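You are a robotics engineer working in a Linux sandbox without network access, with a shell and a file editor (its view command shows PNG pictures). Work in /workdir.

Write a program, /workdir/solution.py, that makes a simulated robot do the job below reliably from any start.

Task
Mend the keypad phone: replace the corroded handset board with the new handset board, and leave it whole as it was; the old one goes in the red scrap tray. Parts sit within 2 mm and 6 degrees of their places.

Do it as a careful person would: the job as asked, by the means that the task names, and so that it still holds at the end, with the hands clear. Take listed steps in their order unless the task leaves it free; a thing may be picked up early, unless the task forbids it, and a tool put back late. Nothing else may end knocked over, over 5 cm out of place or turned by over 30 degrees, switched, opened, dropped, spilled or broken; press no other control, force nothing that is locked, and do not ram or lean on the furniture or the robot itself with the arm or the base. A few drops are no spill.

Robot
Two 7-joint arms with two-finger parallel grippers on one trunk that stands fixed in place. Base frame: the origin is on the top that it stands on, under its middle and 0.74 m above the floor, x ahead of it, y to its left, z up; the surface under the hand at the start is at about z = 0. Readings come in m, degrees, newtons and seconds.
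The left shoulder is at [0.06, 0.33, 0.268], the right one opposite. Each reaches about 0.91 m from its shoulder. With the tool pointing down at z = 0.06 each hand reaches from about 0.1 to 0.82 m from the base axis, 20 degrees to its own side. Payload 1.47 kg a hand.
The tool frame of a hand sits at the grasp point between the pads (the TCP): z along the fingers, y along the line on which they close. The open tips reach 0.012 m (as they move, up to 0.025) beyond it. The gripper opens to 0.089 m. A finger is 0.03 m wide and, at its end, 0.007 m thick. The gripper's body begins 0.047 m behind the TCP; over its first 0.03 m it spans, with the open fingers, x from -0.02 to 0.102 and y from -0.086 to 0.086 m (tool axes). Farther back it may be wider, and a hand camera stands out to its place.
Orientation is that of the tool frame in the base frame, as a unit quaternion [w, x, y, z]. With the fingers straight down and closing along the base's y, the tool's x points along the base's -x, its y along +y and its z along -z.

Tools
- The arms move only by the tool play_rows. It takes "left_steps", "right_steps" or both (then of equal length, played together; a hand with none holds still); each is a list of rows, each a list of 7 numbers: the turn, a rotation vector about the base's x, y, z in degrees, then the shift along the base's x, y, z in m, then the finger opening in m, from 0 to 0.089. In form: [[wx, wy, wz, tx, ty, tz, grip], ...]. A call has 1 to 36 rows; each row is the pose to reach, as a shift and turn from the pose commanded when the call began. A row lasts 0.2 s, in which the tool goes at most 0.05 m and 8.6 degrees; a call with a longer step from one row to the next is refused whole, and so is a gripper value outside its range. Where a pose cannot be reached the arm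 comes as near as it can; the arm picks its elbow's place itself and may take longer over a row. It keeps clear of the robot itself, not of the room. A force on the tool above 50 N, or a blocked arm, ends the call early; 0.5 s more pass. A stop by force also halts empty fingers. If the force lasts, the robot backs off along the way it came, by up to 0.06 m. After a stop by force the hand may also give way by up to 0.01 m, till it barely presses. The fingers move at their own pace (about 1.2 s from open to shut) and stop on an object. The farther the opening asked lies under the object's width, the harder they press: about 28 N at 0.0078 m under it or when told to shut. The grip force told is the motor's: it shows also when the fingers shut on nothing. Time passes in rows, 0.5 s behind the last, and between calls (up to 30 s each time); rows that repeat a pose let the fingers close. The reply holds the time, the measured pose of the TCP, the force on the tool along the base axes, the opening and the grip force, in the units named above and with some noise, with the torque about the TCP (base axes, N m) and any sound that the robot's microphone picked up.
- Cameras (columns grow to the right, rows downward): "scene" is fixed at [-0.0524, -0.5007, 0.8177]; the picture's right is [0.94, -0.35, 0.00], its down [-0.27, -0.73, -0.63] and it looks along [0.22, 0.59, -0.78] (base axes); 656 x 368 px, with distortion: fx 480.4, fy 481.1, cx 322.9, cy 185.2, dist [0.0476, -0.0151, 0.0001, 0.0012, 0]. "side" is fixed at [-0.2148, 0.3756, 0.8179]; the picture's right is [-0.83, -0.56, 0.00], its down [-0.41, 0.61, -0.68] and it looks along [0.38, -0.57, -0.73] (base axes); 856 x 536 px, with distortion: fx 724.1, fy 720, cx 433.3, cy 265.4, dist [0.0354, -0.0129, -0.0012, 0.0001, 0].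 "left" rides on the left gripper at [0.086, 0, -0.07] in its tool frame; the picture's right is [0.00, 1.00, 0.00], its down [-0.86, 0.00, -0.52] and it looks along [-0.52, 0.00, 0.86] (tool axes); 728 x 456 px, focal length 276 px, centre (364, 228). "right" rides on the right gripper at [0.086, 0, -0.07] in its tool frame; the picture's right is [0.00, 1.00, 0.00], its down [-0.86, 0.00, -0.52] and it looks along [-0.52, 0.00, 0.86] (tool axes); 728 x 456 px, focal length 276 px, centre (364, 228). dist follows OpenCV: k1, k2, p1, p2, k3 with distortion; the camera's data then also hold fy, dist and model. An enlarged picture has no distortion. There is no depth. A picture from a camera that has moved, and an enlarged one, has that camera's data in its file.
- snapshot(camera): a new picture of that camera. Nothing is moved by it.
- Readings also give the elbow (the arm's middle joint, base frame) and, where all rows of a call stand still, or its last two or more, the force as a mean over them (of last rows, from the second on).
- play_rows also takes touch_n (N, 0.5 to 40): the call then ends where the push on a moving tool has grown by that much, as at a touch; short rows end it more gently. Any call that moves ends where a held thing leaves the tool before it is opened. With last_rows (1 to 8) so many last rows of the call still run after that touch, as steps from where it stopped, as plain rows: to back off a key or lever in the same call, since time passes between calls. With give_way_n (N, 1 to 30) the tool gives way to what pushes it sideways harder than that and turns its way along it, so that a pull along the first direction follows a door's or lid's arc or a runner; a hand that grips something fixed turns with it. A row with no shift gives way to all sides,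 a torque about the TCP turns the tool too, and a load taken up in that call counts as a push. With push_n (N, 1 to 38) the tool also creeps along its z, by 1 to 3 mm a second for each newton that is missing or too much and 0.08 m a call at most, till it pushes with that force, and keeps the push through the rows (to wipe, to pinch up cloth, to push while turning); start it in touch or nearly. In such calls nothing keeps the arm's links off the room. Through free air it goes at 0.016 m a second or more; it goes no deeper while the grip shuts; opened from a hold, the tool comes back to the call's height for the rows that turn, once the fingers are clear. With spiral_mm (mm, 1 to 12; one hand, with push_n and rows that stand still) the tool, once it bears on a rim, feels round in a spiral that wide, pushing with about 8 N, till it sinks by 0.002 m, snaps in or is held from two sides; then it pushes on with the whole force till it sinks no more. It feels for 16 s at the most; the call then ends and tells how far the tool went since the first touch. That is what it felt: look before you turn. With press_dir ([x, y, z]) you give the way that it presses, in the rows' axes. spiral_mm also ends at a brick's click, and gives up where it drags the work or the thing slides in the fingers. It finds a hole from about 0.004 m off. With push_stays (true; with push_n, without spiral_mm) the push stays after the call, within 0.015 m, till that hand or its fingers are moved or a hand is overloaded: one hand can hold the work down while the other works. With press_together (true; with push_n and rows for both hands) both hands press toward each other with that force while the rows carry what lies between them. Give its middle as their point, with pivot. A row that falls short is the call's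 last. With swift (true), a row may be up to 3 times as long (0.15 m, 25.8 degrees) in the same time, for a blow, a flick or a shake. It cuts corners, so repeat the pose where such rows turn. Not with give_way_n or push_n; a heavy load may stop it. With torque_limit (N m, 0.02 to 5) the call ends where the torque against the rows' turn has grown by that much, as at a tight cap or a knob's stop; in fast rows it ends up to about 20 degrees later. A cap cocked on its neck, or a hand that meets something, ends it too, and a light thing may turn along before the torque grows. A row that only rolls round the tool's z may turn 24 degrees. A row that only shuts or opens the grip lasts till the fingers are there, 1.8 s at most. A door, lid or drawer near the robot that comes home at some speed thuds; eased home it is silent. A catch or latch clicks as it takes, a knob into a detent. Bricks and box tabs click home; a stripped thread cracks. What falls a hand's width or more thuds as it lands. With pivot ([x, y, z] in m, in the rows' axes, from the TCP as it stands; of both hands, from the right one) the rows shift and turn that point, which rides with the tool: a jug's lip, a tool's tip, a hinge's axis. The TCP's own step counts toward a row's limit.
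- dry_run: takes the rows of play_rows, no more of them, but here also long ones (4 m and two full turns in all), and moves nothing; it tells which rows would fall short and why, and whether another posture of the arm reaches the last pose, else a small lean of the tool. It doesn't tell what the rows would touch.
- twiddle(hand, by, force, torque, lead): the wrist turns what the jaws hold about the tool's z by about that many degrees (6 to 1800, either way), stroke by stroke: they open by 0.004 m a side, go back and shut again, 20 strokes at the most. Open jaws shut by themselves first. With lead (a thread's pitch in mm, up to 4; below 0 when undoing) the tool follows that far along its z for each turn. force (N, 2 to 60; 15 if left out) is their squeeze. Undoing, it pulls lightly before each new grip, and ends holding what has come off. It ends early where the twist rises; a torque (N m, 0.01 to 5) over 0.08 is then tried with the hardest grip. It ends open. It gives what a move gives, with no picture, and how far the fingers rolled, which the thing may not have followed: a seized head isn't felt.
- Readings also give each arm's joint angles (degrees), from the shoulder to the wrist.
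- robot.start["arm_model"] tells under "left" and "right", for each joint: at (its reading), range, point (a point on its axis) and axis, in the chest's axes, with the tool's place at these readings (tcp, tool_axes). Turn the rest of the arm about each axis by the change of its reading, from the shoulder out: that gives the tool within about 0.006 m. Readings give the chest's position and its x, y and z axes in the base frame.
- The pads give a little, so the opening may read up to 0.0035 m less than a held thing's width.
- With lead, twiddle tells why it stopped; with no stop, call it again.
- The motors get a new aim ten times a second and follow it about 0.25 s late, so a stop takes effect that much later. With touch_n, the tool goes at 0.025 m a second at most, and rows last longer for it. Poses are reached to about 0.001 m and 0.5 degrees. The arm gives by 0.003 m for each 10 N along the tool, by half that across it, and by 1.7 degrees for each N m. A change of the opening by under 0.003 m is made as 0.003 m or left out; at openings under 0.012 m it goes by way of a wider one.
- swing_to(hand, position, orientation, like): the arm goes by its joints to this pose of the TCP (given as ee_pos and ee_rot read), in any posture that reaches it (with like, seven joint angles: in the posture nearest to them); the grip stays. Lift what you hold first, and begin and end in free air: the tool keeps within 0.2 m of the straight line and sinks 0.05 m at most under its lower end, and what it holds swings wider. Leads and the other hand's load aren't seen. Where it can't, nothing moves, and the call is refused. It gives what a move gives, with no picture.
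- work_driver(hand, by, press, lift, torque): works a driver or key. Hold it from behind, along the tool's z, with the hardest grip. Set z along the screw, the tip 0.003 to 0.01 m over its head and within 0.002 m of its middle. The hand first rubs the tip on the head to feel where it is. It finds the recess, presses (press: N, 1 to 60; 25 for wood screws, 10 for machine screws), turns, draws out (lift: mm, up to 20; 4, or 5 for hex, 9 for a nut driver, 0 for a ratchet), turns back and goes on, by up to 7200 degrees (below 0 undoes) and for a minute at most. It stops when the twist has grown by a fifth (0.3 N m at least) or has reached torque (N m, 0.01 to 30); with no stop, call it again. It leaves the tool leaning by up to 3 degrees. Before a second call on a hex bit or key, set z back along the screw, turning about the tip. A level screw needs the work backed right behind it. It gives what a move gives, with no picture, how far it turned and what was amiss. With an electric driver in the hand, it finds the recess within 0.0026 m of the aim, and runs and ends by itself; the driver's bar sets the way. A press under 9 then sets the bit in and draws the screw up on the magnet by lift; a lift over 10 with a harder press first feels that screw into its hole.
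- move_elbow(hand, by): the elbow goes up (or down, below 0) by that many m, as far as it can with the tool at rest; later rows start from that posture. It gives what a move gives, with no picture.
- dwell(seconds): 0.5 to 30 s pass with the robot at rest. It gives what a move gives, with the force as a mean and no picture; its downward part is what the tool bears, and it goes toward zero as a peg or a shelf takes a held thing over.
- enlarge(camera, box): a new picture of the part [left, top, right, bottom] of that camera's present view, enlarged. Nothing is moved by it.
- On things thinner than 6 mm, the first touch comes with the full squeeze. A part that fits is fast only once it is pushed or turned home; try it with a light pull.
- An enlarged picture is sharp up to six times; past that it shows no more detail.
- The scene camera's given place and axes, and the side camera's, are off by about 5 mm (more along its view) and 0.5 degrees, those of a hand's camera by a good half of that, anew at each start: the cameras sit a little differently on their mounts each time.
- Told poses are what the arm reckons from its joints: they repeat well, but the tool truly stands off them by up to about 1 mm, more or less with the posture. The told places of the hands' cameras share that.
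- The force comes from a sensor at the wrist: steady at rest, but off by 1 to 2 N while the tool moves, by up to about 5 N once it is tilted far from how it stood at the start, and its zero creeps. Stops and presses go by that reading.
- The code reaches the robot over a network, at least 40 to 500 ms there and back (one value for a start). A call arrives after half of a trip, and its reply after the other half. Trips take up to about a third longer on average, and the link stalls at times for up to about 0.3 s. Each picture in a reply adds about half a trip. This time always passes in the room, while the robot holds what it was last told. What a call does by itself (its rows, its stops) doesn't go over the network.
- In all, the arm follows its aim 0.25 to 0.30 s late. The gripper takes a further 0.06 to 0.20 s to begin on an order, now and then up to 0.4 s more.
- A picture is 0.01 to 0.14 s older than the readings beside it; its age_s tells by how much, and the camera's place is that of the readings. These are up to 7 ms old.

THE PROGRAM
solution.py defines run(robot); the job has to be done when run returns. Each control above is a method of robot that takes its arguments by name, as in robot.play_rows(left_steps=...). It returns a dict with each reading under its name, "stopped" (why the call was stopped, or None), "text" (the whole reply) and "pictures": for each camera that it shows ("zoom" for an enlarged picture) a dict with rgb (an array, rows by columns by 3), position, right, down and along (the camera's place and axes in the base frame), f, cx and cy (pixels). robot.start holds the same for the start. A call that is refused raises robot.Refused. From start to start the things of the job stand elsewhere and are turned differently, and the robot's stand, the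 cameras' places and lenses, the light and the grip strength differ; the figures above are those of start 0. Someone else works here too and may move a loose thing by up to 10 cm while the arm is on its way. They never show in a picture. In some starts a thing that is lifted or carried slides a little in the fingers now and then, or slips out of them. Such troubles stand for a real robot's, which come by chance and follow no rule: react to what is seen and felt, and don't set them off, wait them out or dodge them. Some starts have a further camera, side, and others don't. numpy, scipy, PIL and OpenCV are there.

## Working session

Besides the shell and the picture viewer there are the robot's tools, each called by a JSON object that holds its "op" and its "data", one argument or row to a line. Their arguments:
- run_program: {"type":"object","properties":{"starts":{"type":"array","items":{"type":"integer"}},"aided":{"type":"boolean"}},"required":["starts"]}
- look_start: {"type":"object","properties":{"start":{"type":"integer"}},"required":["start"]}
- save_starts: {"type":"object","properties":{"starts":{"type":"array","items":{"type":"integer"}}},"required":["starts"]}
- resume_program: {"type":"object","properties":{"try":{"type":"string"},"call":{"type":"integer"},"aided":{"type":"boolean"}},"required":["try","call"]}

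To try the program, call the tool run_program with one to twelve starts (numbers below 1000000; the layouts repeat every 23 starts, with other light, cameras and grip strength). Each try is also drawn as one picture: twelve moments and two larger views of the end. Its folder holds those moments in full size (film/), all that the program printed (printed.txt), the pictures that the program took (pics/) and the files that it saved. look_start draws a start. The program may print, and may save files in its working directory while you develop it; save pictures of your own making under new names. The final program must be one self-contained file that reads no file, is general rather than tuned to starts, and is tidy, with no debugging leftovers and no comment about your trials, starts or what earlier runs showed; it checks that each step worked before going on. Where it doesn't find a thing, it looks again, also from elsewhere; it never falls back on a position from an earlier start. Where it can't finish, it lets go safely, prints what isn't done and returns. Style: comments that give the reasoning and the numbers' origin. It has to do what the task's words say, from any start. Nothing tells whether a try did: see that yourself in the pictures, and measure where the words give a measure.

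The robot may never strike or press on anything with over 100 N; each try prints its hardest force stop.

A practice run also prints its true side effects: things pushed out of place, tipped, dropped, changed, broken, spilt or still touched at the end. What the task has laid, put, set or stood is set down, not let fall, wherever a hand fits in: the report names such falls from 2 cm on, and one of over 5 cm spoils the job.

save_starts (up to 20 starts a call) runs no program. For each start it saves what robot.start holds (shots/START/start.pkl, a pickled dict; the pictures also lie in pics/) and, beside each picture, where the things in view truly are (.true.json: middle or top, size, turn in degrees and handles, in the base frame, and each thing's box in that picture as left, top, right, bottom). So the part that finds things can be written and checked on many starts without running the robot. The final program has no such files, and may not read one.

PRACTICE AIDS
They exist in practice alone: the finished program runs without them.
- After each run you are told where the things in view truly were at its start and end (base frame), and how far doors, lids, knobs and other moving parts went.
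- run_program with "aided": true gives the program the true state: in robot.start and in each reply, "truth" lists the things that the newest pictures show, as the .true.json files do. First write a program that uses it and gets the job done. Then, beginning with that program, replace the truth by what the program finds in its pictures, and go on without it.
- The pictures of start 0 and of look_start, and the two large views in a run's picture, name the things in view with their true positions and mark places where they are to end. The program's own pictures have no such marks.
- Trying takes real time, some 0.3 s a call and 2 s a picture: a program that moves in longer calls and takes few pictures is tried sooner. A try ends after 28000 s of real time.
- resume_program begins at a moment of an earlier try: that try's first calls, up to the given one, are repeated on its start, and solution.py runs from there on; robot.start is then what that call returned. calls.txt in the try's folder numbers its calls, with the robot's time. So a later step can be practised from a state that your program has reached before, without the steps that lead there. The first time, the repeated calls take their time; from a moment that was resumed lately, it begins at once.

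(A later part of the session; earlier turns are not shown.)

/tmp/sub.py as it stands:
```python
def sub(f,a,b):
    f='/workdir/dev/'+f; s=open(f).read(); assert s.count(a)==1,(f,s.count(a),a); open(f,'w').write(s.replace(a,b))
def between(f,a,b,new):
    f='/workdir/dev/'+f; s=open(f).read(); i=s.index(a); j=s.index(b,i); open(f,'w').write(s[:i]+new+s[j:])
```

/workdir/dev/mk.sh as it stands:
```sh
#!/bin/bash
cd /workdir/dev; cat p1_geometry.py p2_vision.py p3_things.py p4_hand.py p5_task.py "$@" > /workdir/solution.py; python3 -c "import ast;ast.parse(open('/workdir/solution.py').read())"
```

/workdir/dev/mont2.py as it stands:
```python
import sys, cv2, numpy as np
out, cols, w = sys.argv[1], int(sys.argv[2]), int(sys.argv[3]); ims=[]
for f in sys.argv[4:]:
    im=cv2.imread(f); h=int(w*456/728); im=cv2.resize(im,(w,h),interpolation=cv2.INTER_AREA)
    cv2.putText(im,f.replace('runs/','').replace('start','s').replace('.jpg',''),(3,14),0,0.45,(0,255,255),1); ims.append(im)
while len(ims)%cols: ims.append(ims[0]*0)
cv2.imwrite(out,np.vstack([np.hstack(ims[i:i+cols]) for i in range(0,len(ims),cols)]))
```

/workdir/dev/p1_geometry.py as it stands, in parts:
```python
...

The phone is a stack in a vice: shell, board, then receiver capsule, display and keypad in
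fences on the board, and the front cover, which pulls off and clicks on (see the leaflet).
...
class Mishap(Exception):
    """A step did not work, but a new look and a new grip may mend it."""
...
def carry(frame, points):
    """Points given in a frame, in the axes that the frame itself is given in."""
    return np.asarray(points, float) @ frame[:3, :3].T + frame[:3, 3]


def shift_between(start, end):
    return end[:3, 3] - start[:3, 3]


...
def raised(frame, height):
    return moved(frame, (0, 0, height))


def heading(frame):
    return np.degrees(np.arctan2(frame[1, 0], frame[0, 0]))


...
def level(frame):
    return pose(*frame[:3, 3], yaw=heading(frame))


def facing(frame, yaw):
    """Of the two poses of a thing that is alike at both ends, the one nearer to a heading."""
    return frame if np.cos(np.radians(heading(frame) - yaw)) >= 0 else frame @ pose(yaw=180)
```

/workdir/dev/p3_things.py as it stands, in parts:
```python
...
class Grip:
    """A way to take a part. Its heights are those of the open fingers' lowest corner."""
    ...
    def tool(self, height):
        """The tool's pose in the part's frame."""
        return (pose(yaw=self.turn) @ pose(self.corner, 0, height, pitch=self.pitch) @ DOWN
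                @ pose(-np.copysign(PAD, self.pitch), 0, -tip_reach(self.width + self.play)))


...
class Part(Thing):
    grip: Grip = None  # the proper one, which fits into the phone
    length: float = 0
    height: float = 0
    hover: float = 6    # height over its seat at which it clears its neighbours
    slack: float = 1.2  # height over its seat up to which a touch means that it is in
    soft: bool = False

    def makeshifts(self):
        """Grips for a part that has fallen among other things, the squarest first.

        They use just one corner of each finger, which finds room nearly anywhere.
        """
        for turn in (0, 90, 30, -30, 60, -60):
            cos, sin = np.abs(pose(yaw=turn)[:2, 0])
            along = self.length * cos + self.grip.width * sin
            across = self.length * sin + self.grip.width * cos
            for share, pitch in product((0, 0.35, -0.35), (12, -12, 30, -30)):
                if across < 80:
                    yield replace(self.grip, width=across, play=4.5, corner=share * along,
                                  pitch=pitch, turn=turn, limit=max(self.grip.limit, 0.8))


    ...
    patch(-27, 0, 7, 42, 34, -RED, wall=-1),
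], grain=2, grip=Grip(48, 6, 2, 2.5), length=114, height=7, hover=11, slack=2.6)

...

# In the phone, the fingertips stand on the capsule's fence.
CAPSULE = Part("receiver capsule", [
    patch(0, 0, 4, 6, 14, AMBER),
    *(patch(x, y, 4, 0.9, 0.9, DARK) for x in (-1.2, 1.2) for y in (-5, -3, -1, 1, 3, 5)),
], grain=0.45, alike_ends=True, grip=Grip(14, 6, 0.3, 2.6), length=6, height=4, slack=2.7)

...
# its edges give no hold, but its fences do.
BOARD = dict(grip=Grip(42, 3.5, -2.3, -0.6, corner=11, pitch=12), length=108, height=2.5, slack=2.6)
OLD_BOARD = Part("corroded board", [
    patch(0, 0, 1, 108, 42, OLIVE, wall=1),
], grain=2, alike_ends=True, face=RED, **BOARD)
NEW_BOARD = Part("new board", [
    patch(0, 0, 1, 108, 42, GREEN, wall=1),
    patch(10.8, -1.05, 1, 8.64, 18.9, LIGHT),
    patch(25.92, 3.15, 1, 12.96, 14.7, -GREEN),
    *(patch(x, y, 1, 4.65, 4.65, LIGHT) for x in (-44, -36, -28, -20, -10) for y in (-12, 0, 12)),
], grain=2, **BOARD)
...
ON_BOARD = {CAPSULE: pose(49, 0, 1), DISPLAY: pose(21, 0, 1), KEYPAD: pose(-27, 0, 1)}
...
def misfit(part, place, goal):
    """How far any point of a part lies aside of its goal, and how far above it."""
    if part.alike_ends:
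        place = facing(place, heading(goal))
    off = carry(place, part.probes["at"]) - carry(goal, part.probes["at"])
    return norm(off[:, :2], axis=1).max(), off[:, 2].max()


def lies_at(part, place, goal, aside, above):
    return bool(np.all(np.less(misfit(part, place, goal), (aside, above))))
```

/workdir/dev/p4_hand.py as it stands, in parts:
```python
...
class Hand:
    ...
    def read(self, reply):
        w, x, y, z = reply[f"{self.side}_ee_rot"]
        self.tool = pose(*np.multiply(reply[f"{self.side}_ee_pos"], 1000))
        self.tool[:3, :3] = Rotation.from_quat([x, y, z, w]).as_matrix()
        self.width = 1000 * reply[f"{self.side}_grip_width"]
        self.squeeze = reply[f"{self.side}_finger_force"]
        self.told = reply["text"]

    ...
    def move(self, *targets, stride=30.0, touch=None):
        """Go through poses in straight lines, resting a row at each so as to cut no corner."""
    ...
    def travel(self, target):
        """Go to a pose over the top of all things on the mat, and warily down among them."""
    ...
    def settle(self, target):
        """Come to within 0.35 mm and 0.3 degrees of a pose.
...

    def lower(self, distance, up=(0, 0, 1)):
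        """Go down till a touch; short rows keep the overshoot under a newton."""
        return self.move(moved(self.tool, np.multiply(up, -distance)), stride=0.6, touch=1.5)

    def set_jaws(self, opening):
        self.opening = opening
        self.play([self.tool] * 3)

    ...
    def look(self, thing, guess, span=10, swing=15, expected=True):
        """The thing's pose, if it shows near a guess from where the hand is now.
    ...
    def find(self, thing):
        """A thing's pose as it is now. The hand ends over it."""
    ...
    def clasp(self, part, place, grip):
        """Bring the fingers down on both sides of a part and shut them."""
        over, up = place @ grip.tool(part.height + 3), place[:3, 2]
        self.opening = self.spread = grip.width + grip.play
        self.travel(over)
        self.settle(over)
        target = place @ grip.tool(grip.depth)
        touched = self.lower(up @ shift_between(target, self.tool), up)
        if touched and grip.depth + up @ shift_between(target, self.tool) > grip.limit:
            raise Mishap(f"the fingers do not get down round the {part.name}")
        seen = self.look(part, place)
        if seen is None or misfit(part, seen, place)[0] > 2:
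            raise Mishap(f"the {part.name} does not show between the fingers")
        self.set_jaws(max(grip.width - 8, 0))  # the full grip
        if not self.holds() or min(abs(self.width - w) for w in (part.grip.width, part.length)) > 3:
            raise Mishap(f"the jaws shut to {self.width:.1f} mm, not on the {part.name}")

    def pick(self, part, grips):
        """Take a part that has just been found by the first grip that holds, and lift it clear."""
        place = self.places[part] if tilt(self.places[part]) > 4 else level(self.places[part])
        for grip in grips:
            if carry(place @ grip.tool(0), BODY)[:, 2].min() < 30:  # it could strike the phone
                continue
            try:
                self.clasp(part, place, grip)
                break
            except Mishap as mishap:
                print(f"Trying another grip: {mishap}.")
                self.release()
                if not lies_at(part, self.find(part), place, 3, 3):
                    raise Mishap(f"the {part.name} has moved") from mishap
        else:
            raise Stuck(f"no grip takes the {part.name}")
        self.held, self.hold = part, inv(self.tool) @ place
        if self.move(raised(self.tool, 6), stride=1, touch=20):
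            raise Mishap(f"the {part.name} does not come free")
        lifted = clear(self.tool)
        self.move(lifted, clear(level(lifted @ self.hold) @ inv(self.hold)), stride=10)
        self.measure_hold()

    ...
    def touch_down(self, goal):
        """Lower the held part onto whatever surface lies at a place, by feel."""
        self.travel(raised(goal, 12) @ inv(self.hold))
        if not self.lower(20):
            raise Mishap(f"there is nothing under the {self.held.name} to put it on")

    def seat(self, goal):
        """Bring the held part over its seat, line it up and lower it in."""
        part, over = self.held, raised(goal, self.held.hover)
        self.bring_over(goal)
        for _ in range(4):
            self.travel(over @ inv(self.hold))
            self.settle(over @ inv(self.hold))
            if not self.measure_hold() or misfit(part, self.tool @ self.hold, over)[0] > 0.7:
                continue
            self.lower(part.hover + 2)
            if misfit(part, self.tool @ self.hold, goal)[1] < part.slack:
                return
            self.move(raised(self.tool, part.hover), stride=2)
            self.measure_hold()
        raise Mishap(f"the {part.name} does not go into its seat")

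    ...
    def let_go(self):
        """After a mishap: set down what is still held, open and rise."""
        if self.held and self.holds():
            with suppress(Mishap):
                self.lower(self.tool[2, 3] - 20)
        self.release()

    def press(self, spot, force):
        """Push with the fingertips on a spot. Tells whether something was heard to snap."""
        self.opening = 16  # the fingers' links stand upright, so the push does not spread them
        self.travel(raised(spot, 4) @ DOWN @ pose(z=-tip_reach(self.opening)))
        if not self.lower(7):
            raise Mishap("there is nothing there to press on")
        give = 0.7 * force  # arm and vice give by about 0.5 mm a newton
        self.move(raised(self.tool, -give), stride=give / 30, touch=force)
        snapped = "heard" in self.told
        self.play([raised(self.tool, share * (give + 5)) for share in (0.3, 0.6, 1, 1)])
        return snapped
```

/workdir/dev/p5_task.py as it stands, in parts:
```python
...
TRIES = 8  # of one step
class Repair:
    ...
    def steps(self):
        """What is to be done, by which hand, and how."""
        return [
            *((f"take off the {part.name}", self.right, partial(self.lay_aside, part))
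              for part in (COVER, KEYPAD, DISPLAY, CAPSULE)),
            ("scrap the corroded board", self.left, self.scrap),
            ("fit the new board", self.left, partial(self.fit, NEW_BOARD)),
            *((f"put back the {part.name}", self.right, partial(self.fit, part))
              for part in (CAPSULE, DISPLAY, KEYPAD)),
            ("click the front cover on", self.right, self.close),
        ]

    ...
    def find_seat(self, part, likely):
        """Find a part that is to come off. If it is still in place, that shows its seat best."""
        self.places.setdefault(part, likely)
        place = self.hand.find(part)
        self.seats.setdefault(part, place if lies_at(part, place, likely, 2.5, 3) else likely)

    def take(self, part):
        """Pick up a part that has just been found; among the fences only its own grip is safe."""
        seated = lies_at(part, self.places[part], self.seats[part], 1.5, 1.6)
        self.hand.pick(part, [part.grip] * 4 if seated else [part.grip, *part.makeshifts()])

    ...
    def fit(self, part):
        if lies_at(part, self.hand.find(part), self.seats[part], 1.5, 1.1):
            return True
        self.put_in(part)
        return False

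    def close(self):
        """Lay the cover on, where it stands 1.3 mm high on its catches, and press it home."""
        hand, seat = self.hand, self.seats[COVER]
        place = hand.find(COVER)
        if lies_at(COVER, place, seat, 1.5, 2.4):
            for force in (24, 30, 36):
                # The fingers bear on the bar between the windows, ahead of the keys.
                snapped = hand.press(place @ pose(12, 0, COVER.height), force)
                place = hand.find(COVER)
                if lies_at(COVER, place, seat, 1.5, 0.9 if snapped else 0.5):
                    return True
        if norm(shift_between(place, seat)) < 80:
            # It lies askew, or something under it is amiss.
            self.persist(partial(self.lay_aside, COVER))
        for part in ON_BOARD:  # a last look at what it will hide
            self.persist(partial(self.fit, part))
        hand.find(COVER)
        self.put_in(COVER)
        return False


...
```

View /tmp/m.png

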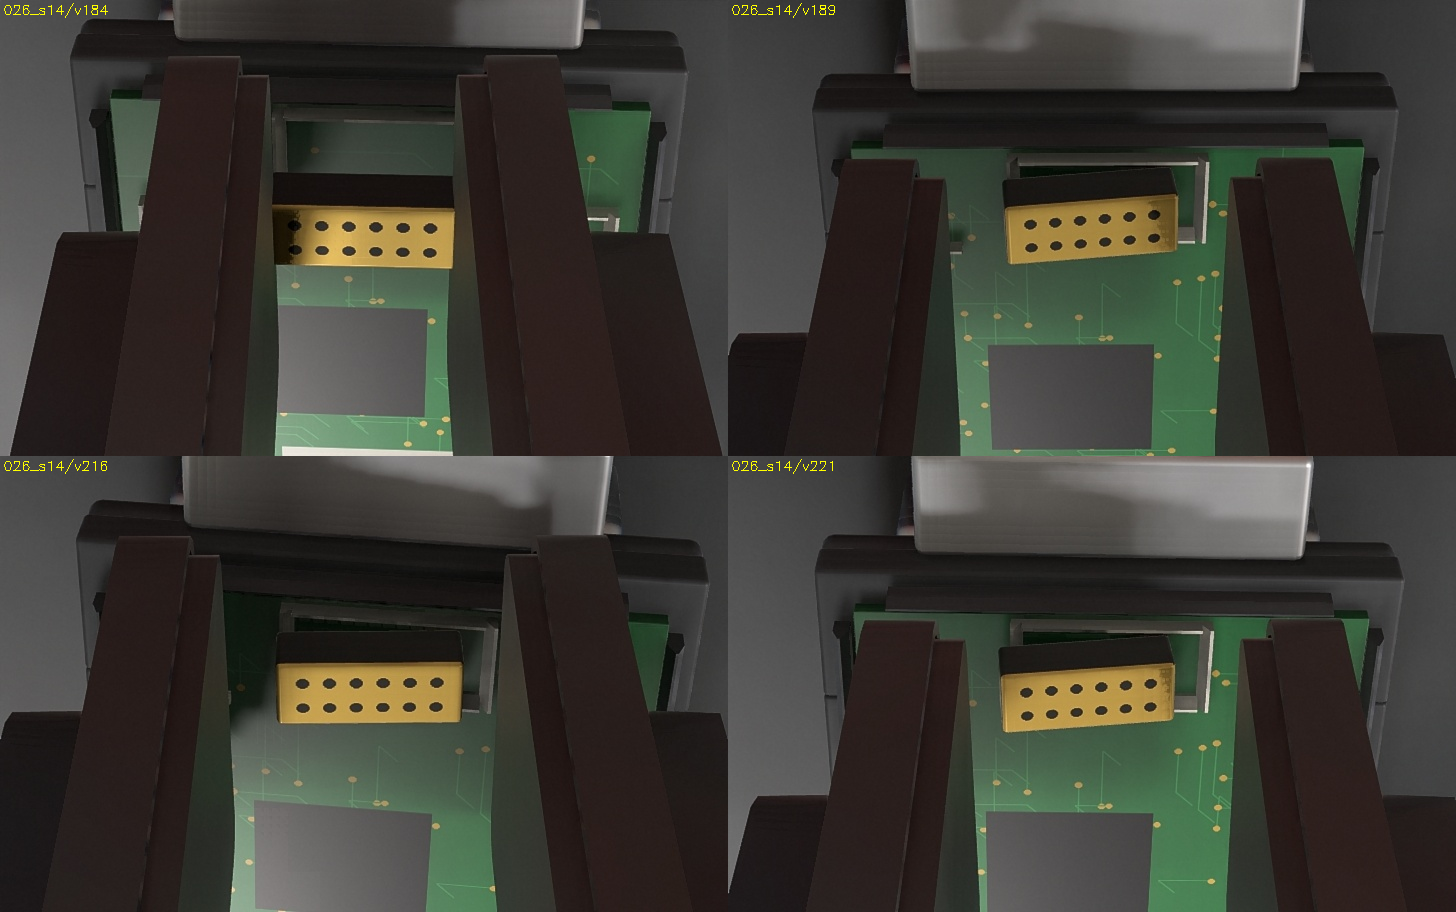

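```bash
cd /workdir; for r in runs/021_start* runs/026_start*; do echo "== $r"; grep -A3 "> find \(corroded\|new board\|receiver\|display\|keypad\)" $r/log.txt | grep "look v" | awk -F'[(|]' '{split($2,a," "); if (a[1]>150 && a[1]<245 && a[2]>-4 && a[2]<4 && a[3]>24) print}' | sed -e 's/^ *look v[0-9]* //' -e 's/receiver capsule/C/;s/corroded board/O/;s/new board/N/;s/display/D/;s/keypad/K/' -e 's/ q.*//' | awk -F'[( |]+' '{printf "%s(%.2f %.2f %.1f|%.1f) ", $1,$2,$3,$4,$5} END {print ""}'; done
```

```text
== runs/021_start10
K(163.59 0.48 27.0|0.2) D(211.42 0.47 26.8|0.2) C(239.10 0.77 27.3|-0.0) O(189.72 -0.14 26.1|0.3) N(190.53 -0.15 26.5|0.3) C(239.61 0.78 27.3|-0.0) D(211.46 1.10 27.2|0.3) K(163.63 0.68 27.1|0.1) 
== runs/021_start11
K(163.17 -0.24 26.7|0.1) D(210.82 -0.69 26.7|-0.1) C(238.91 0.12 26.9|0.1) O(189.77 -0.84 26.3|0.2) N(189.75 -0.94 26.4|0.0) C(238.79 -0.29 27.0|-0.2) D(210.44 -0.77 26.9|-0.1) K(163.25 -0.81 26.7|-0.0) 
== runs/021_start12
K(163.37 0.37 27.6|0.2) D(210.99 0.56 27.4|0.2) C(239.28 0.47 27.8|0.1) O(189.51 0.22 26.3|-0.1) N(189.33 0.39 26.3|-0.1) C(239.19 0.43 27.9|0.1) D(211.07 0.46 27.6|0.1) K(161.09 -1.27 28.5|4.7) K(163.27 0.38 27.6|0.4) 
== runs/021_start5
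K(163.78 0.44 27.3|0.1) D(211.21 0.52 27.2|-0.0) C(239.37 0.48 27.5|-0.1) O(189.35 -0.27 26.2|0.3) N(189.38 -0.45 26.3|0.2) C(239.49 0.76 27.4|-0.3) D(210.91 0.34 27.4|-0.3) K(163.78 0.80 27.5|0.1) 
== runs/021_start6
K(163.17 -0.34 26.1|0.1) D(210.54 0.08 25.8|-0.0) C(238.76 -0.29 26.4|-0.1) O(189.32 -0.08 25.9|-0.1) N(189.60 -0.14 25.9|-0.1) C(238.64 -0.66 26.4|-0.1) D(210.33 0.18 26.2|-0.1) K(163.32 0.26 26.0|0.1) 
== runs/021_start7
K(163.99 0.03 27.0|-0.1) D(211.32 -0.29 26.9|-0.1) C(239.81 0.02 27.0|-0.0) 
== runs/021_start8
K(163.01 -0.12 26.9|0.1) D(210.67 0.38 26.6|-0.1) C(239.02 0.16 27.1|0.0) O(189.91 -0.22 26.1|0.1) N(190.37 -0.38 26.0|0.1) C(239.17 -0.01 27.0|0.1) D(211.06 0.19 27.1|0.1) K(162.99 -0.21 27.1|0.4) 
== runs/021_start9
K(163.55 -0.54 27.4|0.2) D(211.08 -0.31 26.8|0.2) C(239.63 -0.42 27.3|0.2) O(190.17 0.15 26.6|-0.1) N(190.28 -0.10 26.6|-0.1) C(239.62 -0.43 27.4|0.3) D(211.33 -0.27 27.0|0.1) K(164.47 -0.59 28.0|0.7) K(163.68 -0.15 27.2|0.2) 
== runs/026_start13
K(163.28 -0.39 26.6|0.0) D(211.02 0.15 26.3|-0.2) C(239.55 0.27 26.4|-0.3) O(189.98 0.00 25.9|0.2) N(189.71 -0.25 26.1|0.2) C(239.04 -0.35 26.7|-0.1) D(211.43 0.19 26.4|-0.0) K(163.36 -0.02 26.6|0.1) C(239.17 -0.10 26.8|-0.1) D(211.24 0.09 26.6|-0.1) K(163.49 -0.05 26.8|0.1) 
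== runs/026_start14
K(163.73 -0.10 26.9|0.1) D(211.01 0.01 26.9|-0.1) C(239.47 0.18 26.7|-0.1) O(188.99 -0.63 26.2|0.1) N(189.54 -0.95 26.1|-0.1) C(239.19 1.42 27.6|1.4) C(239.15 1.18 27.7|1.0) C(239.33 1.06 27.6|1.2) C(239.42 1.00 27.7|1.3) C(239.17 1.95 27.7|1.4) 
```

```bash
cd /workdir/dev; cat /tmp/sub.py; python3 - <<'E'
exec(open('/tmp/sub.py').read())
f='p4_hand.py'
between(f,'    def lower(self, distance','    def set_jaws','''    def lower(self, target):
        """Go down toward a pose till a touch; short rows keep the overshoot under a newton."""
        return self.move(target, stride=0.6, touch=1.5)

''')
between(f,'        over, up = place @ grip.tool','        seen = self.look(part, place)','''        over, target = (place @ grip.tool(height) for height in (part.height + 3, grip.depth))
        self.opening = self.spread = grip.width + grip.play
        self.travel(over)
        self.settle(over)
        touched = self.lower(target)
        if touched and grip.depth + place[:3, 2] @ shift_between(target, self.tool) > grip.limit:
            raise Mishap(f"the fingers do not get down round the {part.name}")
''')
between(f,'        place = self.places[part] if tilt','            if carry(place @ grip','''        found = self.places[part]
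        for grip in grips:
            place = self.places[part]
            if misfit(part, place, level(place))[1] < 1.5:  # so little that the jaws right it
                place = level(place)
''')
sub(f,"if not lies_at(part, self.find(part), place, 3, 3):","if not lies_at(part, self.find(part), found, 3, 3):")
sub(f,"if not self.lower(20):","if not self.lower(raised(self.tool, -20)):")
sub(f,'''            self.lower(part.hover + 2)
            if misfit(part, self.tool @ self.hold, goal)[1] < part.slack:
''','''            self.lower(raised(goal, -2) @ inv(self.hold))
            if lies_at(part, self.tool @ self.hold, goal, *part.slack):
''')
sub(f,"self.lower(self.tool[2, 3] - 20)","self.lower(raised(self.tool, 20 - self.tool[2, 3]))")
sub(f,"if not self.lower(7):","if not self.lower(raised(self.tool, -7)):")
f='p3_things.py'
sub(f,"    slack: float = 1.2  # height over its seat up to which a touch means that it is in\n","    slack: tuple = (2, 1.2)  # how far aside of its seat and above it a touch means that it is in\n")
sub(f,"hover=11, slack=2.6)","hover=11, slack=(2, 2.6))")
sub(f,"# In the phone, the fingertips stand on the capsule's fence.\n","# In the phone, the fingertips stand on the capsule's fence. So a touch does not tell whether\n# it is in, and it has to come down within its play of 0.6 mm.\n")
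sub(f,"height=4, slack=2.7)","height=4, slack=(0.6, 2.7))")
sub(f,"BOARD = dict(grip=Grip(42, 3.5, -2.3, -0.6, corner=11, pitch=12), length=108, height=2.5, slack=2.6)","BOARD = dict(grip=Grip(42, 3.5, -2.3, -0.6, corner=11, pitch=12), length=108, height=2.5,\n             slack=(2, 2.6))")
f='p5_task.py'
sub(f,"self.left, partial(self.fit, NEW_BOARD)),","self.left, self.fit_board),")
sub(f,'''    def close(self):''','''    def fit_board(self):
        if not self.fit(NEW_BOARD):
            return False
        # A board has some play in the shell, and the fences go with it.
        drift = level(self.places[NEW_BOARD]) @ inv(level(self.seats[NEW_BOARD]))
        self.seats.update({part: drift @ self.seats[part] for part in ON_BOARD})
        return True

    def close(self):''')
sub(f,"[part.grip] * 4 if seated","[part.grip] * TRIES if seated")
sub(f,"seated = lies_at(part, self.places[part], self.seats[part], 1.5, 1.6)","seated = lies_at(part, self.places[part], self.seats[part], 1.5, 1.6)")
E
cd /workdir; grep -n "seats\[NEW_BOARD\]" dev/p5_task.py; dev/mk.sh dbg.py drop.py
```

```text
def sub(f,a,b):
    f='/workdir/dev/'+f; s=open(f).read(); assert s.count(a)==1,(f,s.count(a),a); open(f,'w').write(s.replace(a,b))
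def between(f,a,b,new):
    f='/workdir/dev/'+f; s=open(f).read(); i=s.index(a); j=s.index(b,i); open(f,'w').write(s[:i]+new+s[j:])
74:        self.seats[NEW_BOARD] = self.seats[OLD_BOARD]
106:        drift = level(self.places[NEW_BOARD]) @ inv(level(self.seats[NEW_BOARD]))
```

```bash
cd /workdir/dev; python3 - <<'E'
exec(open('/tmp/sub.py').read())
sub('p5_task.py',"        place = self.hand.find(part)\n        self.seats.setdefault(part, place","        place = facing(self.hand.find(part), heading(likely))\n        self.seats.setdefault(part, place")
E
cd /workdir; dev/mk.sh dbg.py drop.py
```

```text
(no output)
```

{"op": "run_program", "data": {
  "starts": [0,1,2,3,4,5,6,7]
}}

```text
start 0: the program ran to its end; ended at 680 s after 334 calls; force stops 0; side effects: none; picture: runs/027_start0/film.png
truly, at the start (base frame, m): new handset board middle [0.108, -0.139, 0.015], turned -98.0 degrees; keypad middle [0.163, 0.0, 0.031], turned -90.0 degrees; small display middle [0.211, 0.0, 0.029], turned -90.0 degrees; front cover middle [0.19, 0.0, 0.029], turned -90.0 degrees; scrap top [0.27, -0.207, 0.006], turned -84.0 degrees; leaflet middle [0.486, 0.122, 0.133], turned -89.0 degrees; red scrap tray middle [0.27, -0.207, 0.015], turned -84.0 degrees; washer middle [0.247, -0.447, 0.015], turned -90.0 degrees; washer middle [0.247, -0.492, 0.015], turned -90.0 degrees; clamp jaw middle [0.18, -0.451, 0.015], turned -90.0 degrees; purple board rest middle [0.103, -0.176, 0.008], turned -98.0 degrees; cream cover rest middle [0.185, 0.185, 0.008], turned -90.0 degrees; thumb nut middle [0.247, -0.56, 0.014], turned -90.0 degrees; grey clamp rest middle [0.185, -0.515, 0.008], turned -90.0 degrees
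truly, at the end (base frame, m): new handset board middle [0.19, 0.0, 0.027], turned -90.0 degrees; keypad middle [0.161, 0.18, 0.01], turned -90.0 degrees; small display middle [0.25, 0.181, 0.009], turned -90.0 degrees; front cover middle [0.218, 0.236, 0.01], turned -91.0 degrees; corroded handset board middle [0.27, -0.207, 0.007], turned -173.0 degrees; scrap top [0.27, -0.207, 0.006], turned -84.0 degrees; cream cover rest middle [0.185, 0.185, 0.008], turned -90.0 degrees; purple board rest middle [0.103, -0.176, 0.008], turned -98.0 degrees; red scrap tray middle [0.27, -0.207, 0.015], turned -84.0 degrees; leaflet middle [0.486, 0.122, 0.133], turned -89.0 degrees; washer middle [0.247, -0.492, 0.015], turned -90.0 degrees; thumb nut middle [0.247, -0.56, 0.014], turned -90.0 degrees; washer middle [0.247, -0.447, 0.015], turned -90.0 degrees; cleaned circuit board middle [0.185, -0.545, 0.015], turned -90.0 degrees; leaflet middle [0.469, -0.74, 0.133], turned -90.0 degrees; clamp jaw middle [0.18, -0.451, 0.015], turned -90.0 degrees
truly, parts that move: brown return box right front ear turns from 90 (shut) to 0 (open) degrees: -0 at the start, -0 to -0 on the way, -0 at the end; brown return box inner wall turns from 90 (shut) to 0 (open) degrees: -0 at the start, -0 to -0 on the way, -0 at the end; brown return box wall top turns from 90 (shut) to 0 (open) degrees: -0 at the start, -0 to -0 on the way, -0 at the end; brown return box front wall turns from 90 (shut) to 0 (open) degrees: -0 at the start, -0 to -0 on the way, -0 at the end; brown return box right side turns from 90 (shut) to 0 (open) degrees: 0 at the start, 0 to 0 on the way, 0 at the end

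start 1: the program ran to its end; ended at 722 s after 352 calls; force stops 0; side effects: none; picture: runs/027_start1/film.png
truly, at the start (base frame, m): new handset board middle [0.102, -0.14, 0.015], turned -89.0 degrees; keypad middle [0.163, 0.0, 0.031], turned -90.0 degrees; small display middle [0.211, 0.0, 0.029], turned -90.0 degrees; front cover middle [0.19, 0.0, 0.029], turned -90.0 degrees; scrap top [0.267, -0.162, 0.006], turned -110.0 degrees; leaflet middle [0.475, -0.034, 0.133], turned -97.0 degrees; red scrap tray middle [0.267, -0.162, 0.015], turned -110.0 degrees; washer middle [0.247, -0.447, 0.015], turned -90.0 degrees; cream cover rest middle [0.185, 0.185, 0.008], turned -90.0 degrees; washer middle [0.247, -0.492, 0.015], turned -90.0 degrees; clamp jaw middle [0.18, -0.451, 0.015], turned -90.0 degrees; purple board rest middle [0.103, -0.178, 0.008], turned -89.0 degrees
truly, at the end (base frame, m): new handset board middle [0.19, 0.0, 0.027], turned -90.0 degrees; keypad middle [0.162, 0.18, 0.01], turned -90.0 degrees; small display middle [0.25, 0.18, 0.009], turned -90.0 degrees; front cover middle [0.216, 0.237, 0.01], turned -90.0 degrees; corroded handset board middle [0.268, -0.164, 0.007], turned 160.0 degrees; scrap top [0.268, -0.163, 0.006], turned -110.0 degrees; red scrap tray middle [0.268, -0.163, 0.015], turned -110.0 degrees; cream cover rest middle [0.185, 0.185, 0.008], turned -90.0 degrees; purple board rest middle [0.103, -0.18, 0.008], turned -89.0 degrees; leaflet middle [0.475, -0.034, 0.133], turned -97.0 degrees; washer middle [0.247, -0.492, 0.015], turned -90.0 degrees; thumb nut middle [0.247, -0.56, 0.014], turned -90.0 degrees; washer middle [0.247, -0.447, 0.015], turned -90.0 degrees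; cleaned circuit board middle [0.185, -0.545, 0.015], turned -90.0 degrees; leaflet middle [0.469, -0.74, 0.133], turned -90.0 degrees; clamp jaw middle [0.18, -0.451, 0.015], turned -90.0 degrees
truly, parts that move: brown return box right front ear turns from 90 (shut) to 0 (open) degrees: -0 at the start, -0 to -0 on the way, -0 at the end; brown return box inner wall turns from 90 (shut) to 0 (open) degrees: -0 at the start, -0 to -0 on the way, -0 at the end; brown return box wall top turns from 90 (shut) to 0 (open) degrees: -0 at the start, -0 to -0 on the way, -0 at the end; brown return box front wall turns from 90 (shut) to 0 (open) degrees: -0 at the start, -0 to -0 on the way, -0 at the end; brown return box right side turns from 90 (shut) to 0 (open) degrees: 0 at the start, 0 to 0 on the way, 0 at the end; brown return box left front ear turns from 90 (shut) to 0 (open) degrees: -0 at the start, -0 to -0 on the way, -0 at the end

start 2: the program ran to its end; ended at 633 s after 342 calls; force stops 0; side effects: none; picture: runs/027_start2/film.png
truly, at the start (base frame, m): new handset board middle [0.055, -0.126, 0.015], turned -69.0 degrees; keypad middle [0.163, 0.0, 0.031], turned -90.0 degrees; small display middle [0.211, 0.0, 0.029], turned -90.0 degrees; front cover middle [0.19, 0.0, 0.029], turned -90.0 degrees; scrap top [0.273, -0.203, 0.006], turned -111.0 degrees; leaflet middle [0.501, -0.071, 0.133], turned -93.0 degrees; red scrap tray middle [0.273, -0.203, 0.015], turned -111.0 degrees; clamp jaw middle [0.18, -0.451, 0.015], turned -90.0 degrees; cream cover rest middle [0.185, 0.185, 0.008], turned -90.0 degrees; grey clamp rest middle [0.185, -0.515, 0.008], turned -90.0 degrees; leaflet middle [0.469,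 -0.74, 0.133], turned -90.0 degrees
truly, at the end (base frame, m): new handset board middle [0.19, 0.0, 0.027], turned -90.0 degrees; keypad middle [0.163, 0.179, 0.01], turned -90.0 degrees; small display middle [0.25, 0.181, 0.009], turned -90.0 degrees; front cover middle [0.218, 0.239, 0.01], turned -90.0 degrees; corroded handset board middle [0.274, -0.204, 0.007], turned 159.0 degrees; scrap top [0.273, -0.203, 0.006], turned -111.0 degrees; cream cover rest middle [0.185, 0.185, 0.008], turned -90.0 degrees; purple board rest middle [0.069, -0.162, 0.008], turned -69.0 degrees; red scrap tray middle [0.273, -0.203, 0.015], turned -111.0 degrees; leaflet middle [0.501, -0.071, 0.133], turned -93.0 degrees; washer middle [0.247, -0.492, 0.015], turned -90.0 degrees; thumb nut middle [0.247, -0.56, 0.014], turned -90.0 degrees; washer middle [0.247, -0.447, 0.015], turned -90.0 degrees; cleaned circuit board middle [0.185, -0.545, 0.015], turned -90.0 degrees; leaflet middle [0.469, -0.74, 0.133], turned -90.0 degrees; clamp jaw middle [0.18, -0.451, 0.015], turned -90.0 degrees
truly, parts that move: brown return box inner wall turns from 90 (shut) to 0 (open) degrees: -0 at the start, -0 to -0 on the way, -0 at the end; brown return box wall top turns from 90 (shut) to 0 (open) degrees: -0 at the start, -0 to -0 on the way, -0 at the end; brown return box front wall turns from 90 (shut) to 0 (open) degrees: -0 at the start, -0 to -0 on the way, -0 at the end

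start 3: the program ran to its end; ended at 969 s after 502 calls; force stops 0; side effects: none; picture: runs/027_start3/film.png
truly, at the start (base frame, m): new handset board middle [0.095, -0.132, 0.015], turned -100.0 degrees; keypad middle [0.163, 0.0, 0.031], turned -90.0 degrees; small display middle [0.211, 0.0, 0.029], turned -90.0 degrees; front cover middle [0.19, 0.0, 0.029], turned -90.0 degrees; scrap top [0.258, -0.142, 0.006], turned -64.0 degrees; leaflet middle [0.486, 0.099, 0.133], turned -88.0 degrees; red scrap tray middle [0.258, -0.142, 0.015], turned -64.0 degrees; cream cover rest middle [0.185, 0.185, 0.008], turned -90.0 degrees; washer middle [0.247, -0.447, 0.015], turned -90.0 degrees; clamp jaw middle [0.18, -0.451, 0.015], turned -90.0 degrees; purple board rest middle [0.089, -0.169, 0.008], turned -100.0 degrees
truly, at the end (base frame, m): new handset board middle [0.19, 0.0, 0.027], turned -90.0 degrees; keypad middle [0.163, 0.178, 0.01], turned -90.0 degrees; small display middle [0.25, 0.18, 0.009], turned -90.0 degrees; receiver capsule middle [0.241, 0.053, 0.004], turned -28.0 degrees; front cover middle [0.198, 0.081, 0.008], turned -90.0 degrees; corroded handset board middle [0.27, -0.159, 0.007], turned -155.0 degrees; scrap top [0.27, -0.159, 0.006], turned -65.0 degrees; red scrap tray middle [0.27, -0.159, 0.015], turned -65.0 degrees; cream cover rest middle [0.185, 0.185, 0.008], turned -90.0 degrees; purple board rest middle [0.089, -0.169, 0.008], turned -100.0 degrees; leaflet middle [0.486, 0.099, 0.133], turned -88.0 degrees; washer middle [0.247, -0.492, 0.015], turned -90.0 degrees; thumb nut middle [0.247, -0.56, 0.014], turned -90.0 degrees; washer middle [0.247, -0.447, 0.015], turned -90.0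 degrees; cleaned circuit board middle [0.185, -0.545, 0.015], turned -90.0 degrees; leaflet middle [0.469, -0.74, 0.133], turned -90.0 degrees
truly, parts that move: brown return box right front ear turns from 90 (shut) to 0 (open) degrees: -0 at the start, -0 to -0 on the way, -0 at the end; brown return box inner wall turns from 90 (shut) to 0 (open) degrees: -0 at the start, -0 to -0 on the way, -0 at the end; brown return box wall top turns from 90 (shut) to 0 (open) degrees: -0 at the start, -0 to -0 on the way, -0 at the end; brown return box front wall turns from 90 (shut) to 0 (open) degrees: -0 at the start, -0 to -0 on the way, -0 at the end; brown return box right side turns from 90 (shut) to 0 (open) degrees: 0 at the start, 0 to 0 on the way, 0 at the end
RESULT FAIL take off the front cover no grip takes the front cover
RESULT FAIL take off the receiver capsule the receiver capsule is nowhere to be seen

start 4: the program ran to its end; ended at 1043 s after 467 calls; force stops 0; side effects: none; picture: runs/027_start4/film.png
truly, at the start (base frame, m): new handset board middle [0.114, -0.145, 0.015], turned -90.0 degrees; keypad middle [0.163, 0.0, 0.031], turned -90.0 degrees; small display middle [0.211, 0.0, 0.029], turned -90.0 degrees; front cover middle [0.19, 0.0, 0.029], turned -90.0 degrees; scrap top [0.261, -0.216, 0.006], turned -89.0 degrees; leaflet middle [0.501, 0.066, 0.133], turned -82.0 degrees; red scrap tray middle [0.261, -0.216, 0.015], turned -89.0 degrees; washer middle [0.247, -0.447, 0.015], turned -90.0 degrees; cream cover rest middle [0.185, 0.185, 0.008], turned -90.0 degrees; washer middle [0.247, -0.492, 0.015], turned -90.0 degrees; purple board rest middle [0.114, -0.183, 0.008], turned -90.0 degrees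; thumb nut middle [0.247, -0.56, 0.014], turned -90.0 degrees
truly, at the end (base frame, m): new handset board middle [0.19, 0.0, 0.027], turned -90.0 degrees; keypad middle [0.161, 0.064, 0.007], turned 92.0 degrees; small display middle [0.249, 0.182, 0.009], turned -90.0 degrees; receiver capsule middle [0.22, 0.058, 0.004], turned 54.0 degrees; front cover middle [0.219, 0.239, 0.01], turned -90.0 degrees; corroded handset board middle [0.261, -0.217, 0.007], turned -179.0 degrees; scrap top [0.261, -0.216, 0.006], turned -89.0 degrees; cream cover rest middle [0.185, 0.185, 0.008], turned -90.0 degrees; purple board rest middle [0.114, -0.183, 0.008], turned -90.0 degrees; red scrap tray middle [0.261, -0.216, 0.015], turned -89.0 degrees; leaflet middle [0.501, 0.066, 0.133], turned -82.0 degrees; washer middle [0.247, -0.492, 0.015], turned -90.0 degrees; thumb nut middle [0.247, -0.56, 0.014], turned -90.0 degrees; washer middle [0.247, -0.447, 0.015], turned -90.0 degrees; cleaned circuit board middle [0.185, -0.545, 0.015], turned -90.0 degrees; leaflet middle [0.469, -0.74, 0.133], turned -90.0 degrees
truly, parts that move: brown return box right front ear turns from 90 (shut) to 0 (open) degrees: -0 at the start, -0 to -0 on the way, -0 at the end; brown return box inner wall turns from 90 (shut) to 0 (open) degrees: -0 at the start, -0 to -0 on the way, -0 at the end; brown return box wall top turns from 90 (shut) to 0 (open) degrees: -0 at the start, -0 to -0 on the way, -0 at the end; brown return box front wall turns from 90 (shut) to 0 (open) degrees: -0 at the start, -0 to -0 on the way, -0 at the end; brown return box right side turns from 90 (shut) to 0 (open) degrees: 0 at the start, 0 to 0 on the way, 0 at the end
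RESULT FAIL take off the keypad the keypad is nowhere to be seen
RESULT FAIL take off the receiver capsule the receiver capsule is nowhere to be seen

start 5: the program ran to its end; ended at 1015 s after 468 calls; force stops 0; side effects: none; picture: runs/027_start5/film.png
truly, at the start (base frame, m): new handset board middle [0.066, -0.115, 0.015], turned -103.0 degrees; keypad middle [0.163, 0.0, 0.031], turned -90.0 degrees; small display middle [0.211, 0.0, 0.029], turned -90.0 degrees; front cover middle [0.19, 0.0, 0.029], turned -90.0 degrees; scrap top [0.216, -0.211, 0.006], turned -102.0 degrees; leaflet middle [0.478, 0.097, 0.133], turned -88.0 degrees; washer middle [0.247, -0.447, 0.015], turned -90.0 degrees; leaflet middle [0.469, -0.74, 0.133], turned -90.0 degrees; clamp jaw middle [0.18, -0.451, 0.015], turned -90.0 degrees; grey clamp rest middle [0.185, -0.515, 0.008], turned -90.0 degrees; red scrap tray middle [0.216, -0.211, 0.015], turned -102.0 degrees; cleaned circuit board middle [0.185, -0.545, 0.015], turned -90.0 degrees
truly, at the end (base frame, m): new handset board middle [0.19, 0.0, 0.027], turned -90.0 degrees; keypad middle [0.161, 0.179, 0.01], turned -90.0 degrees; small display middle [0.247, 0.182, 0.009], turned -90.0 degrees; front cover middle [0.216, 0.239, 0.01], turned -91.0 degrees; corroded handset board middle [0.212, -0.14, 0.028], turned -156.0 degrees; scrap top [0.22, -0.211, 0.006], turned -101.0 degrees; cream cover rest middle [0.184, 0.185, 0.008], turned -90.0 degrees; purple board rest middle [0.058, -0.152, 0.008], turned -103.0 degrees; red scrap tray middle [0.22, -0.211, 0.015], turned -101.0 degrees; leaflet middle [0.478, 0.097, 0.133], turned -88.0 degrees; washer middle [0.247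, -0.492, 0.015], turned -90.0 degrees; thumb nut middle [0.247, -0.56, 0.014], turned -90.0 degrees; washer middle [0.247, -0.447, 0.015], turned -90.0 degrees; cleaned circuit board middle [0.185, -0.545, 0.015], turned -90.0 degrees; leaflet middle [0.469, -0.74, 0.133], turned -90.0 degrees; clamp jaw middle [0.18, -0.451, 0.015], turned -90.0 degrees
truly, parts that move: brown return box right front ear turns from 90 (shut) to 0 (open) degrees: -0 at the start, -0 to -0 on the way, -0 at the end; brown return box inner wall turns from 90 (shut) to 0 (open) degrees: -0 at the start, -0 to -0 on the way, -0 at the end; brown return box wall top turns from 90 (shut) to 0 (open) degrees: -0 at the start, -0 to -0 on the way, -0 at the end; brown return box front wall turns from 90 (shut) to 0 (open) degrees: -0 at the start, -0 to -0 on the way, -0 at the end; brown return box right side turns from 90 (shut) to 0 (open) degrees: 0 at the start, 0 to 0 on the way, 0 at the end
RESULT FAIL take off the receiver capsule the receiver capsule is nowhere to be seen

start 6: the program ran to its end; ended at 1024 s after 501 calls; force stops 0; side effects: none; picture: runs/027_start6/film.png
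truly, at the start (base frame, m): new handset board middle [0.099, -0.148, 0.015], turned -85.0 degrees; keypad middle [0.163, 0.0, 0.031], turned -90.0 degrees; small display middle [0.211, 0.0, 0.029], turned -90.0 degrees; front cover middle [0.19, 0.0, 0.029], turned -90.0 degrees; scrap top [0.3, -0.17, 0.006], turned -111.0 degrees; leaflet middle [0.496, -0.033, 0.133], turned -91.0 degrees; red scrap tray middle [0.3, -0.17, 0.015], turned -111.0 degrees; cream cover rest middle [0.185, 0.185, 0.008], turned -90.0 degrees; washer middle [0.247, -0.447, 0.015], turned -90.0 degrees; washer middle [0.247, -0.492, 0.015], turned -90.0 degrees; clamp jaw middle [0.18, -0.451, 0.015], turned -90.0 degrees; purple board rest middle [0.102, -0.186, 0.008], turned -85.0 degrees; clamp jaw middle [0.12, -0.451, 0.015], turned -90.0 degrees
truly, at the end (base frame, m): new handset board middle [0.19, 0.0, 0.027], turned -90.0 degrees; keypad middle [0.165, 0.179, 0.01], turned -91.0 degrees; small display middle [0.25, 0.182, 0.009], turned -90.0 degrees; receiver capsule middle [0.22, 0.074, 0.005], turned 128.0 degrees; front cover middle [0.218, 0.237, 0.01], turned -90.0 degrees; corroded handset board middle [0.301, -0.171, 0.007], turned 158.0 degrees; scrap top [0.301, -0.17, 0.006], turned -112.0 degrees; cream cover rest middle [0.185, 0.185, 0.008], turned -90.0 degrees; red scrap tray middle [0.301, -0.17, 0.015], turned -112.0 degrees; purple board rest middle [0.102, -0.186, 0.008], turned -85.0 degrees; leaflet middle [0.496, -0.033, 0.133], turned -91.0 degrees; washer middle [0.247, -0.492, 0.015], turned -90.0 degrees; thumb nut middle [0.247, -0.56, 0.014], turned -90.0 degrees; washer middle [0.247, -0.447, 0.015], turned -90.0 degrees; cleaned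 circuit board middle [0.185, -0.545, 0.015], turned -90.0 degrees; leaflet middle [0.469, -0.74, 0.133], turned -90.0 degrees
truly, parts that move: brown return box right front ear turns from 90 (shut) to 0 (open) degrees: -0 at the start, -0 to -0 on the way, -0 at the end; brown return box inner wall turns from 90 (shut) to 0 (open) degrees: -0 at the start, -0 to -0 on the way, -0 at the end; brown return box wall top turns from 90 (shut) to 0 (open) degrees: -0 at the start, -0 to -0 on the way, -0 at the end; brown return box front wall turns from 90 (shut) to 0 (open) degrees: -0 at the start, -0 to -0 on the way, -0 at the end; brown return box right side turns from 90 (shut) to 0 (open) degrees: 0 at the start, 0 to 0 on the way, 0 at the end; brown return box left front ear turns from 90 (shut) to 0 (open) degrees: -0 at the start, -0 to -0 on the way, -0 at the end
RESULT FAIL take off the receiver capsule the receiver capsule is nowhere to be seen

start 7: the program ran to its end; ended at 719 s after 417 calls; force stops 0; side effects: none; picture: runs/027_start7/film.png
truly, at the start (base frame, m): new handset board middle [0.092, -0.113, 0.015], turned -100.0 degrees; keypad middle [0.163, 0.0, 0.031], turned -90.0 degrees; small display middle [0.211, 0.0, 0.029], turned -90.0 degrees; front cover middle [0.19, 0.0, 0.029], turned -90.0 degrees; scrap top [0.256, -0.219, 0.006], turned -93.0 degrees; leaflet middle [0.484, 0.052, 0.133], turned -96.0 degrees; red scrap tray middle [0.256, -0.219, 0.015], turned -93.0 degrees; washer middle [0.247, -0.447, 0.015], turned -90.0 degrees; washer middle [0.247, -0.492, 0.015], turned -90.0 degrees; cream cover rest middle [0.185, 0.185, 0.008], turned -90.0 degrees; clamp jaw middle [0.18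, -0.451, 0.015], turned -90.0 degrees; thumb nut middle [0.247, -0.56, 0.014], turned -90.0 degrees
truly, at the end (base frame, m): new handset board middle [0.19, 0.0, 0.027], turned -90.0 degrees; keypad middle [0.162, 0.18, 0.01], turned -90.0 degrees; small display middle [0.25, 0.181, 0.009], turned -90.0 degrees; front cover middle [0.218, 0.238, 0.01], turned -90.0 degrees; corroded handset board middle [0.255, -0.219, 0.007], turned 176.0 degrees; scrap top [0.256, -0.22, 0.006], turned -93.0 degrees; cream cover rest middle [0.185, 0.185, 0.008], turned -90.0 degrees; purple board rest middle [0.085, -0.151, 0.008], turned -100.0 degrees; red scrap tray middle [0.256, -0.22, 0.015], turned -93.0 degrees; leaflet middle [0.484, 0.052, 0.133], turned -96.0 degrees; washer middle [0.247, -0.492, 0.015], turned -90.0 degrees; thumb nut middle [0.247, -0.56, 0.014], turned -90.0 degrees; washer middle [0.247, -0.447, 0.015], turned -90.0 degrees; cleaned circuit board middle [0.185, -0.545, 0.015], turned -90.0 degrees; leaflet middle [0.469, -0.74, 0.133], turned -90.0 degrees; clamp jaw middle [0.18, -0.451, 0.015], turned -90.0 degrees
truly, parts that move: brown return box right front ear turns from 90 (shut) to 0 (open) degrees: -0 at the start, -0 to -0 on the way, -0 at the end; brown return box inner wall turns from 90 (shut) to 0 (open) degrees: -0 at the start, -0 to -0 on the way, -0 at the end; brown return box front wall turns from 90 (shut) to 0 (open) degrees: -0 at the start, -0 to -0 on the way, -0 at the end; brown return box right side turns from 90 (shut) to 0 (open) degrees: 0 at the start, 0 to 0 on the way, 0 at the end; brown return box wall top turns from 90 (shut) to 0 (open) degrees: -0 at the start, -0 to -0 on the way, -0 at the end
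```

```bash
cd /workdir; python3 dev/mont2.py /tmp/m.png 4 480 runs/027_start3/drop01* runs/027_start3/drop*capsule* runs/027_start4/drop*keypad* runs/027_start4/drop*capsule* runs/027_start5/drop*capsule* runs/027_start6/drop*capsule* runs/027_start5/drop*board*; grep -h "PRINT\|RESULT\|DROP" runs/027_start5/log.txt | cut -c1-140 | tail -20
```

```text
PRINT Trying another grip: the fingers do not get down round the display.
PRINT Trying another grip: the fingers do not get down round the display.
PRINT Trying another grip: the fingers do not get down round the display.
PRINT Trying another grip: the fingers do not get down round the display.
PRINT Trying another grip: the fingers do not get down round the display.
PRINT Trying another grip: the fingers do not get down round the display.
RESULT ok take off the display
DROP receiver capsule (222.43 92.60 66.15|-0.22 -0.06 -179.92)
PRINT Trying again: the receiver capsule was let go on purpose.
PRINT RESULT FAIL take off the receiver capsule the receiver capsule is nowhere to be seen
DROP corroded board (207.52 -141.70 66.10|-0.01 11.82 -179.75)
PRINT Trying again: the corroded board was let go on purpose.
RESULT ok scrap the corroded board
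PRINT Trying another grip: the fingers do not get down round the new board.
PRINT Trying another grip: the new board does not show between the fingers.
PRINT Trying again: the new board has moved.
PRINT Trying another grip: the fingers do not get down round the new board.
DROP new board (205.47 -121.75 66.07|-100.65 11.53 179.98)
PRINT Trying again: the new board was let go on purpose.
RESULT ok fit the new board
```

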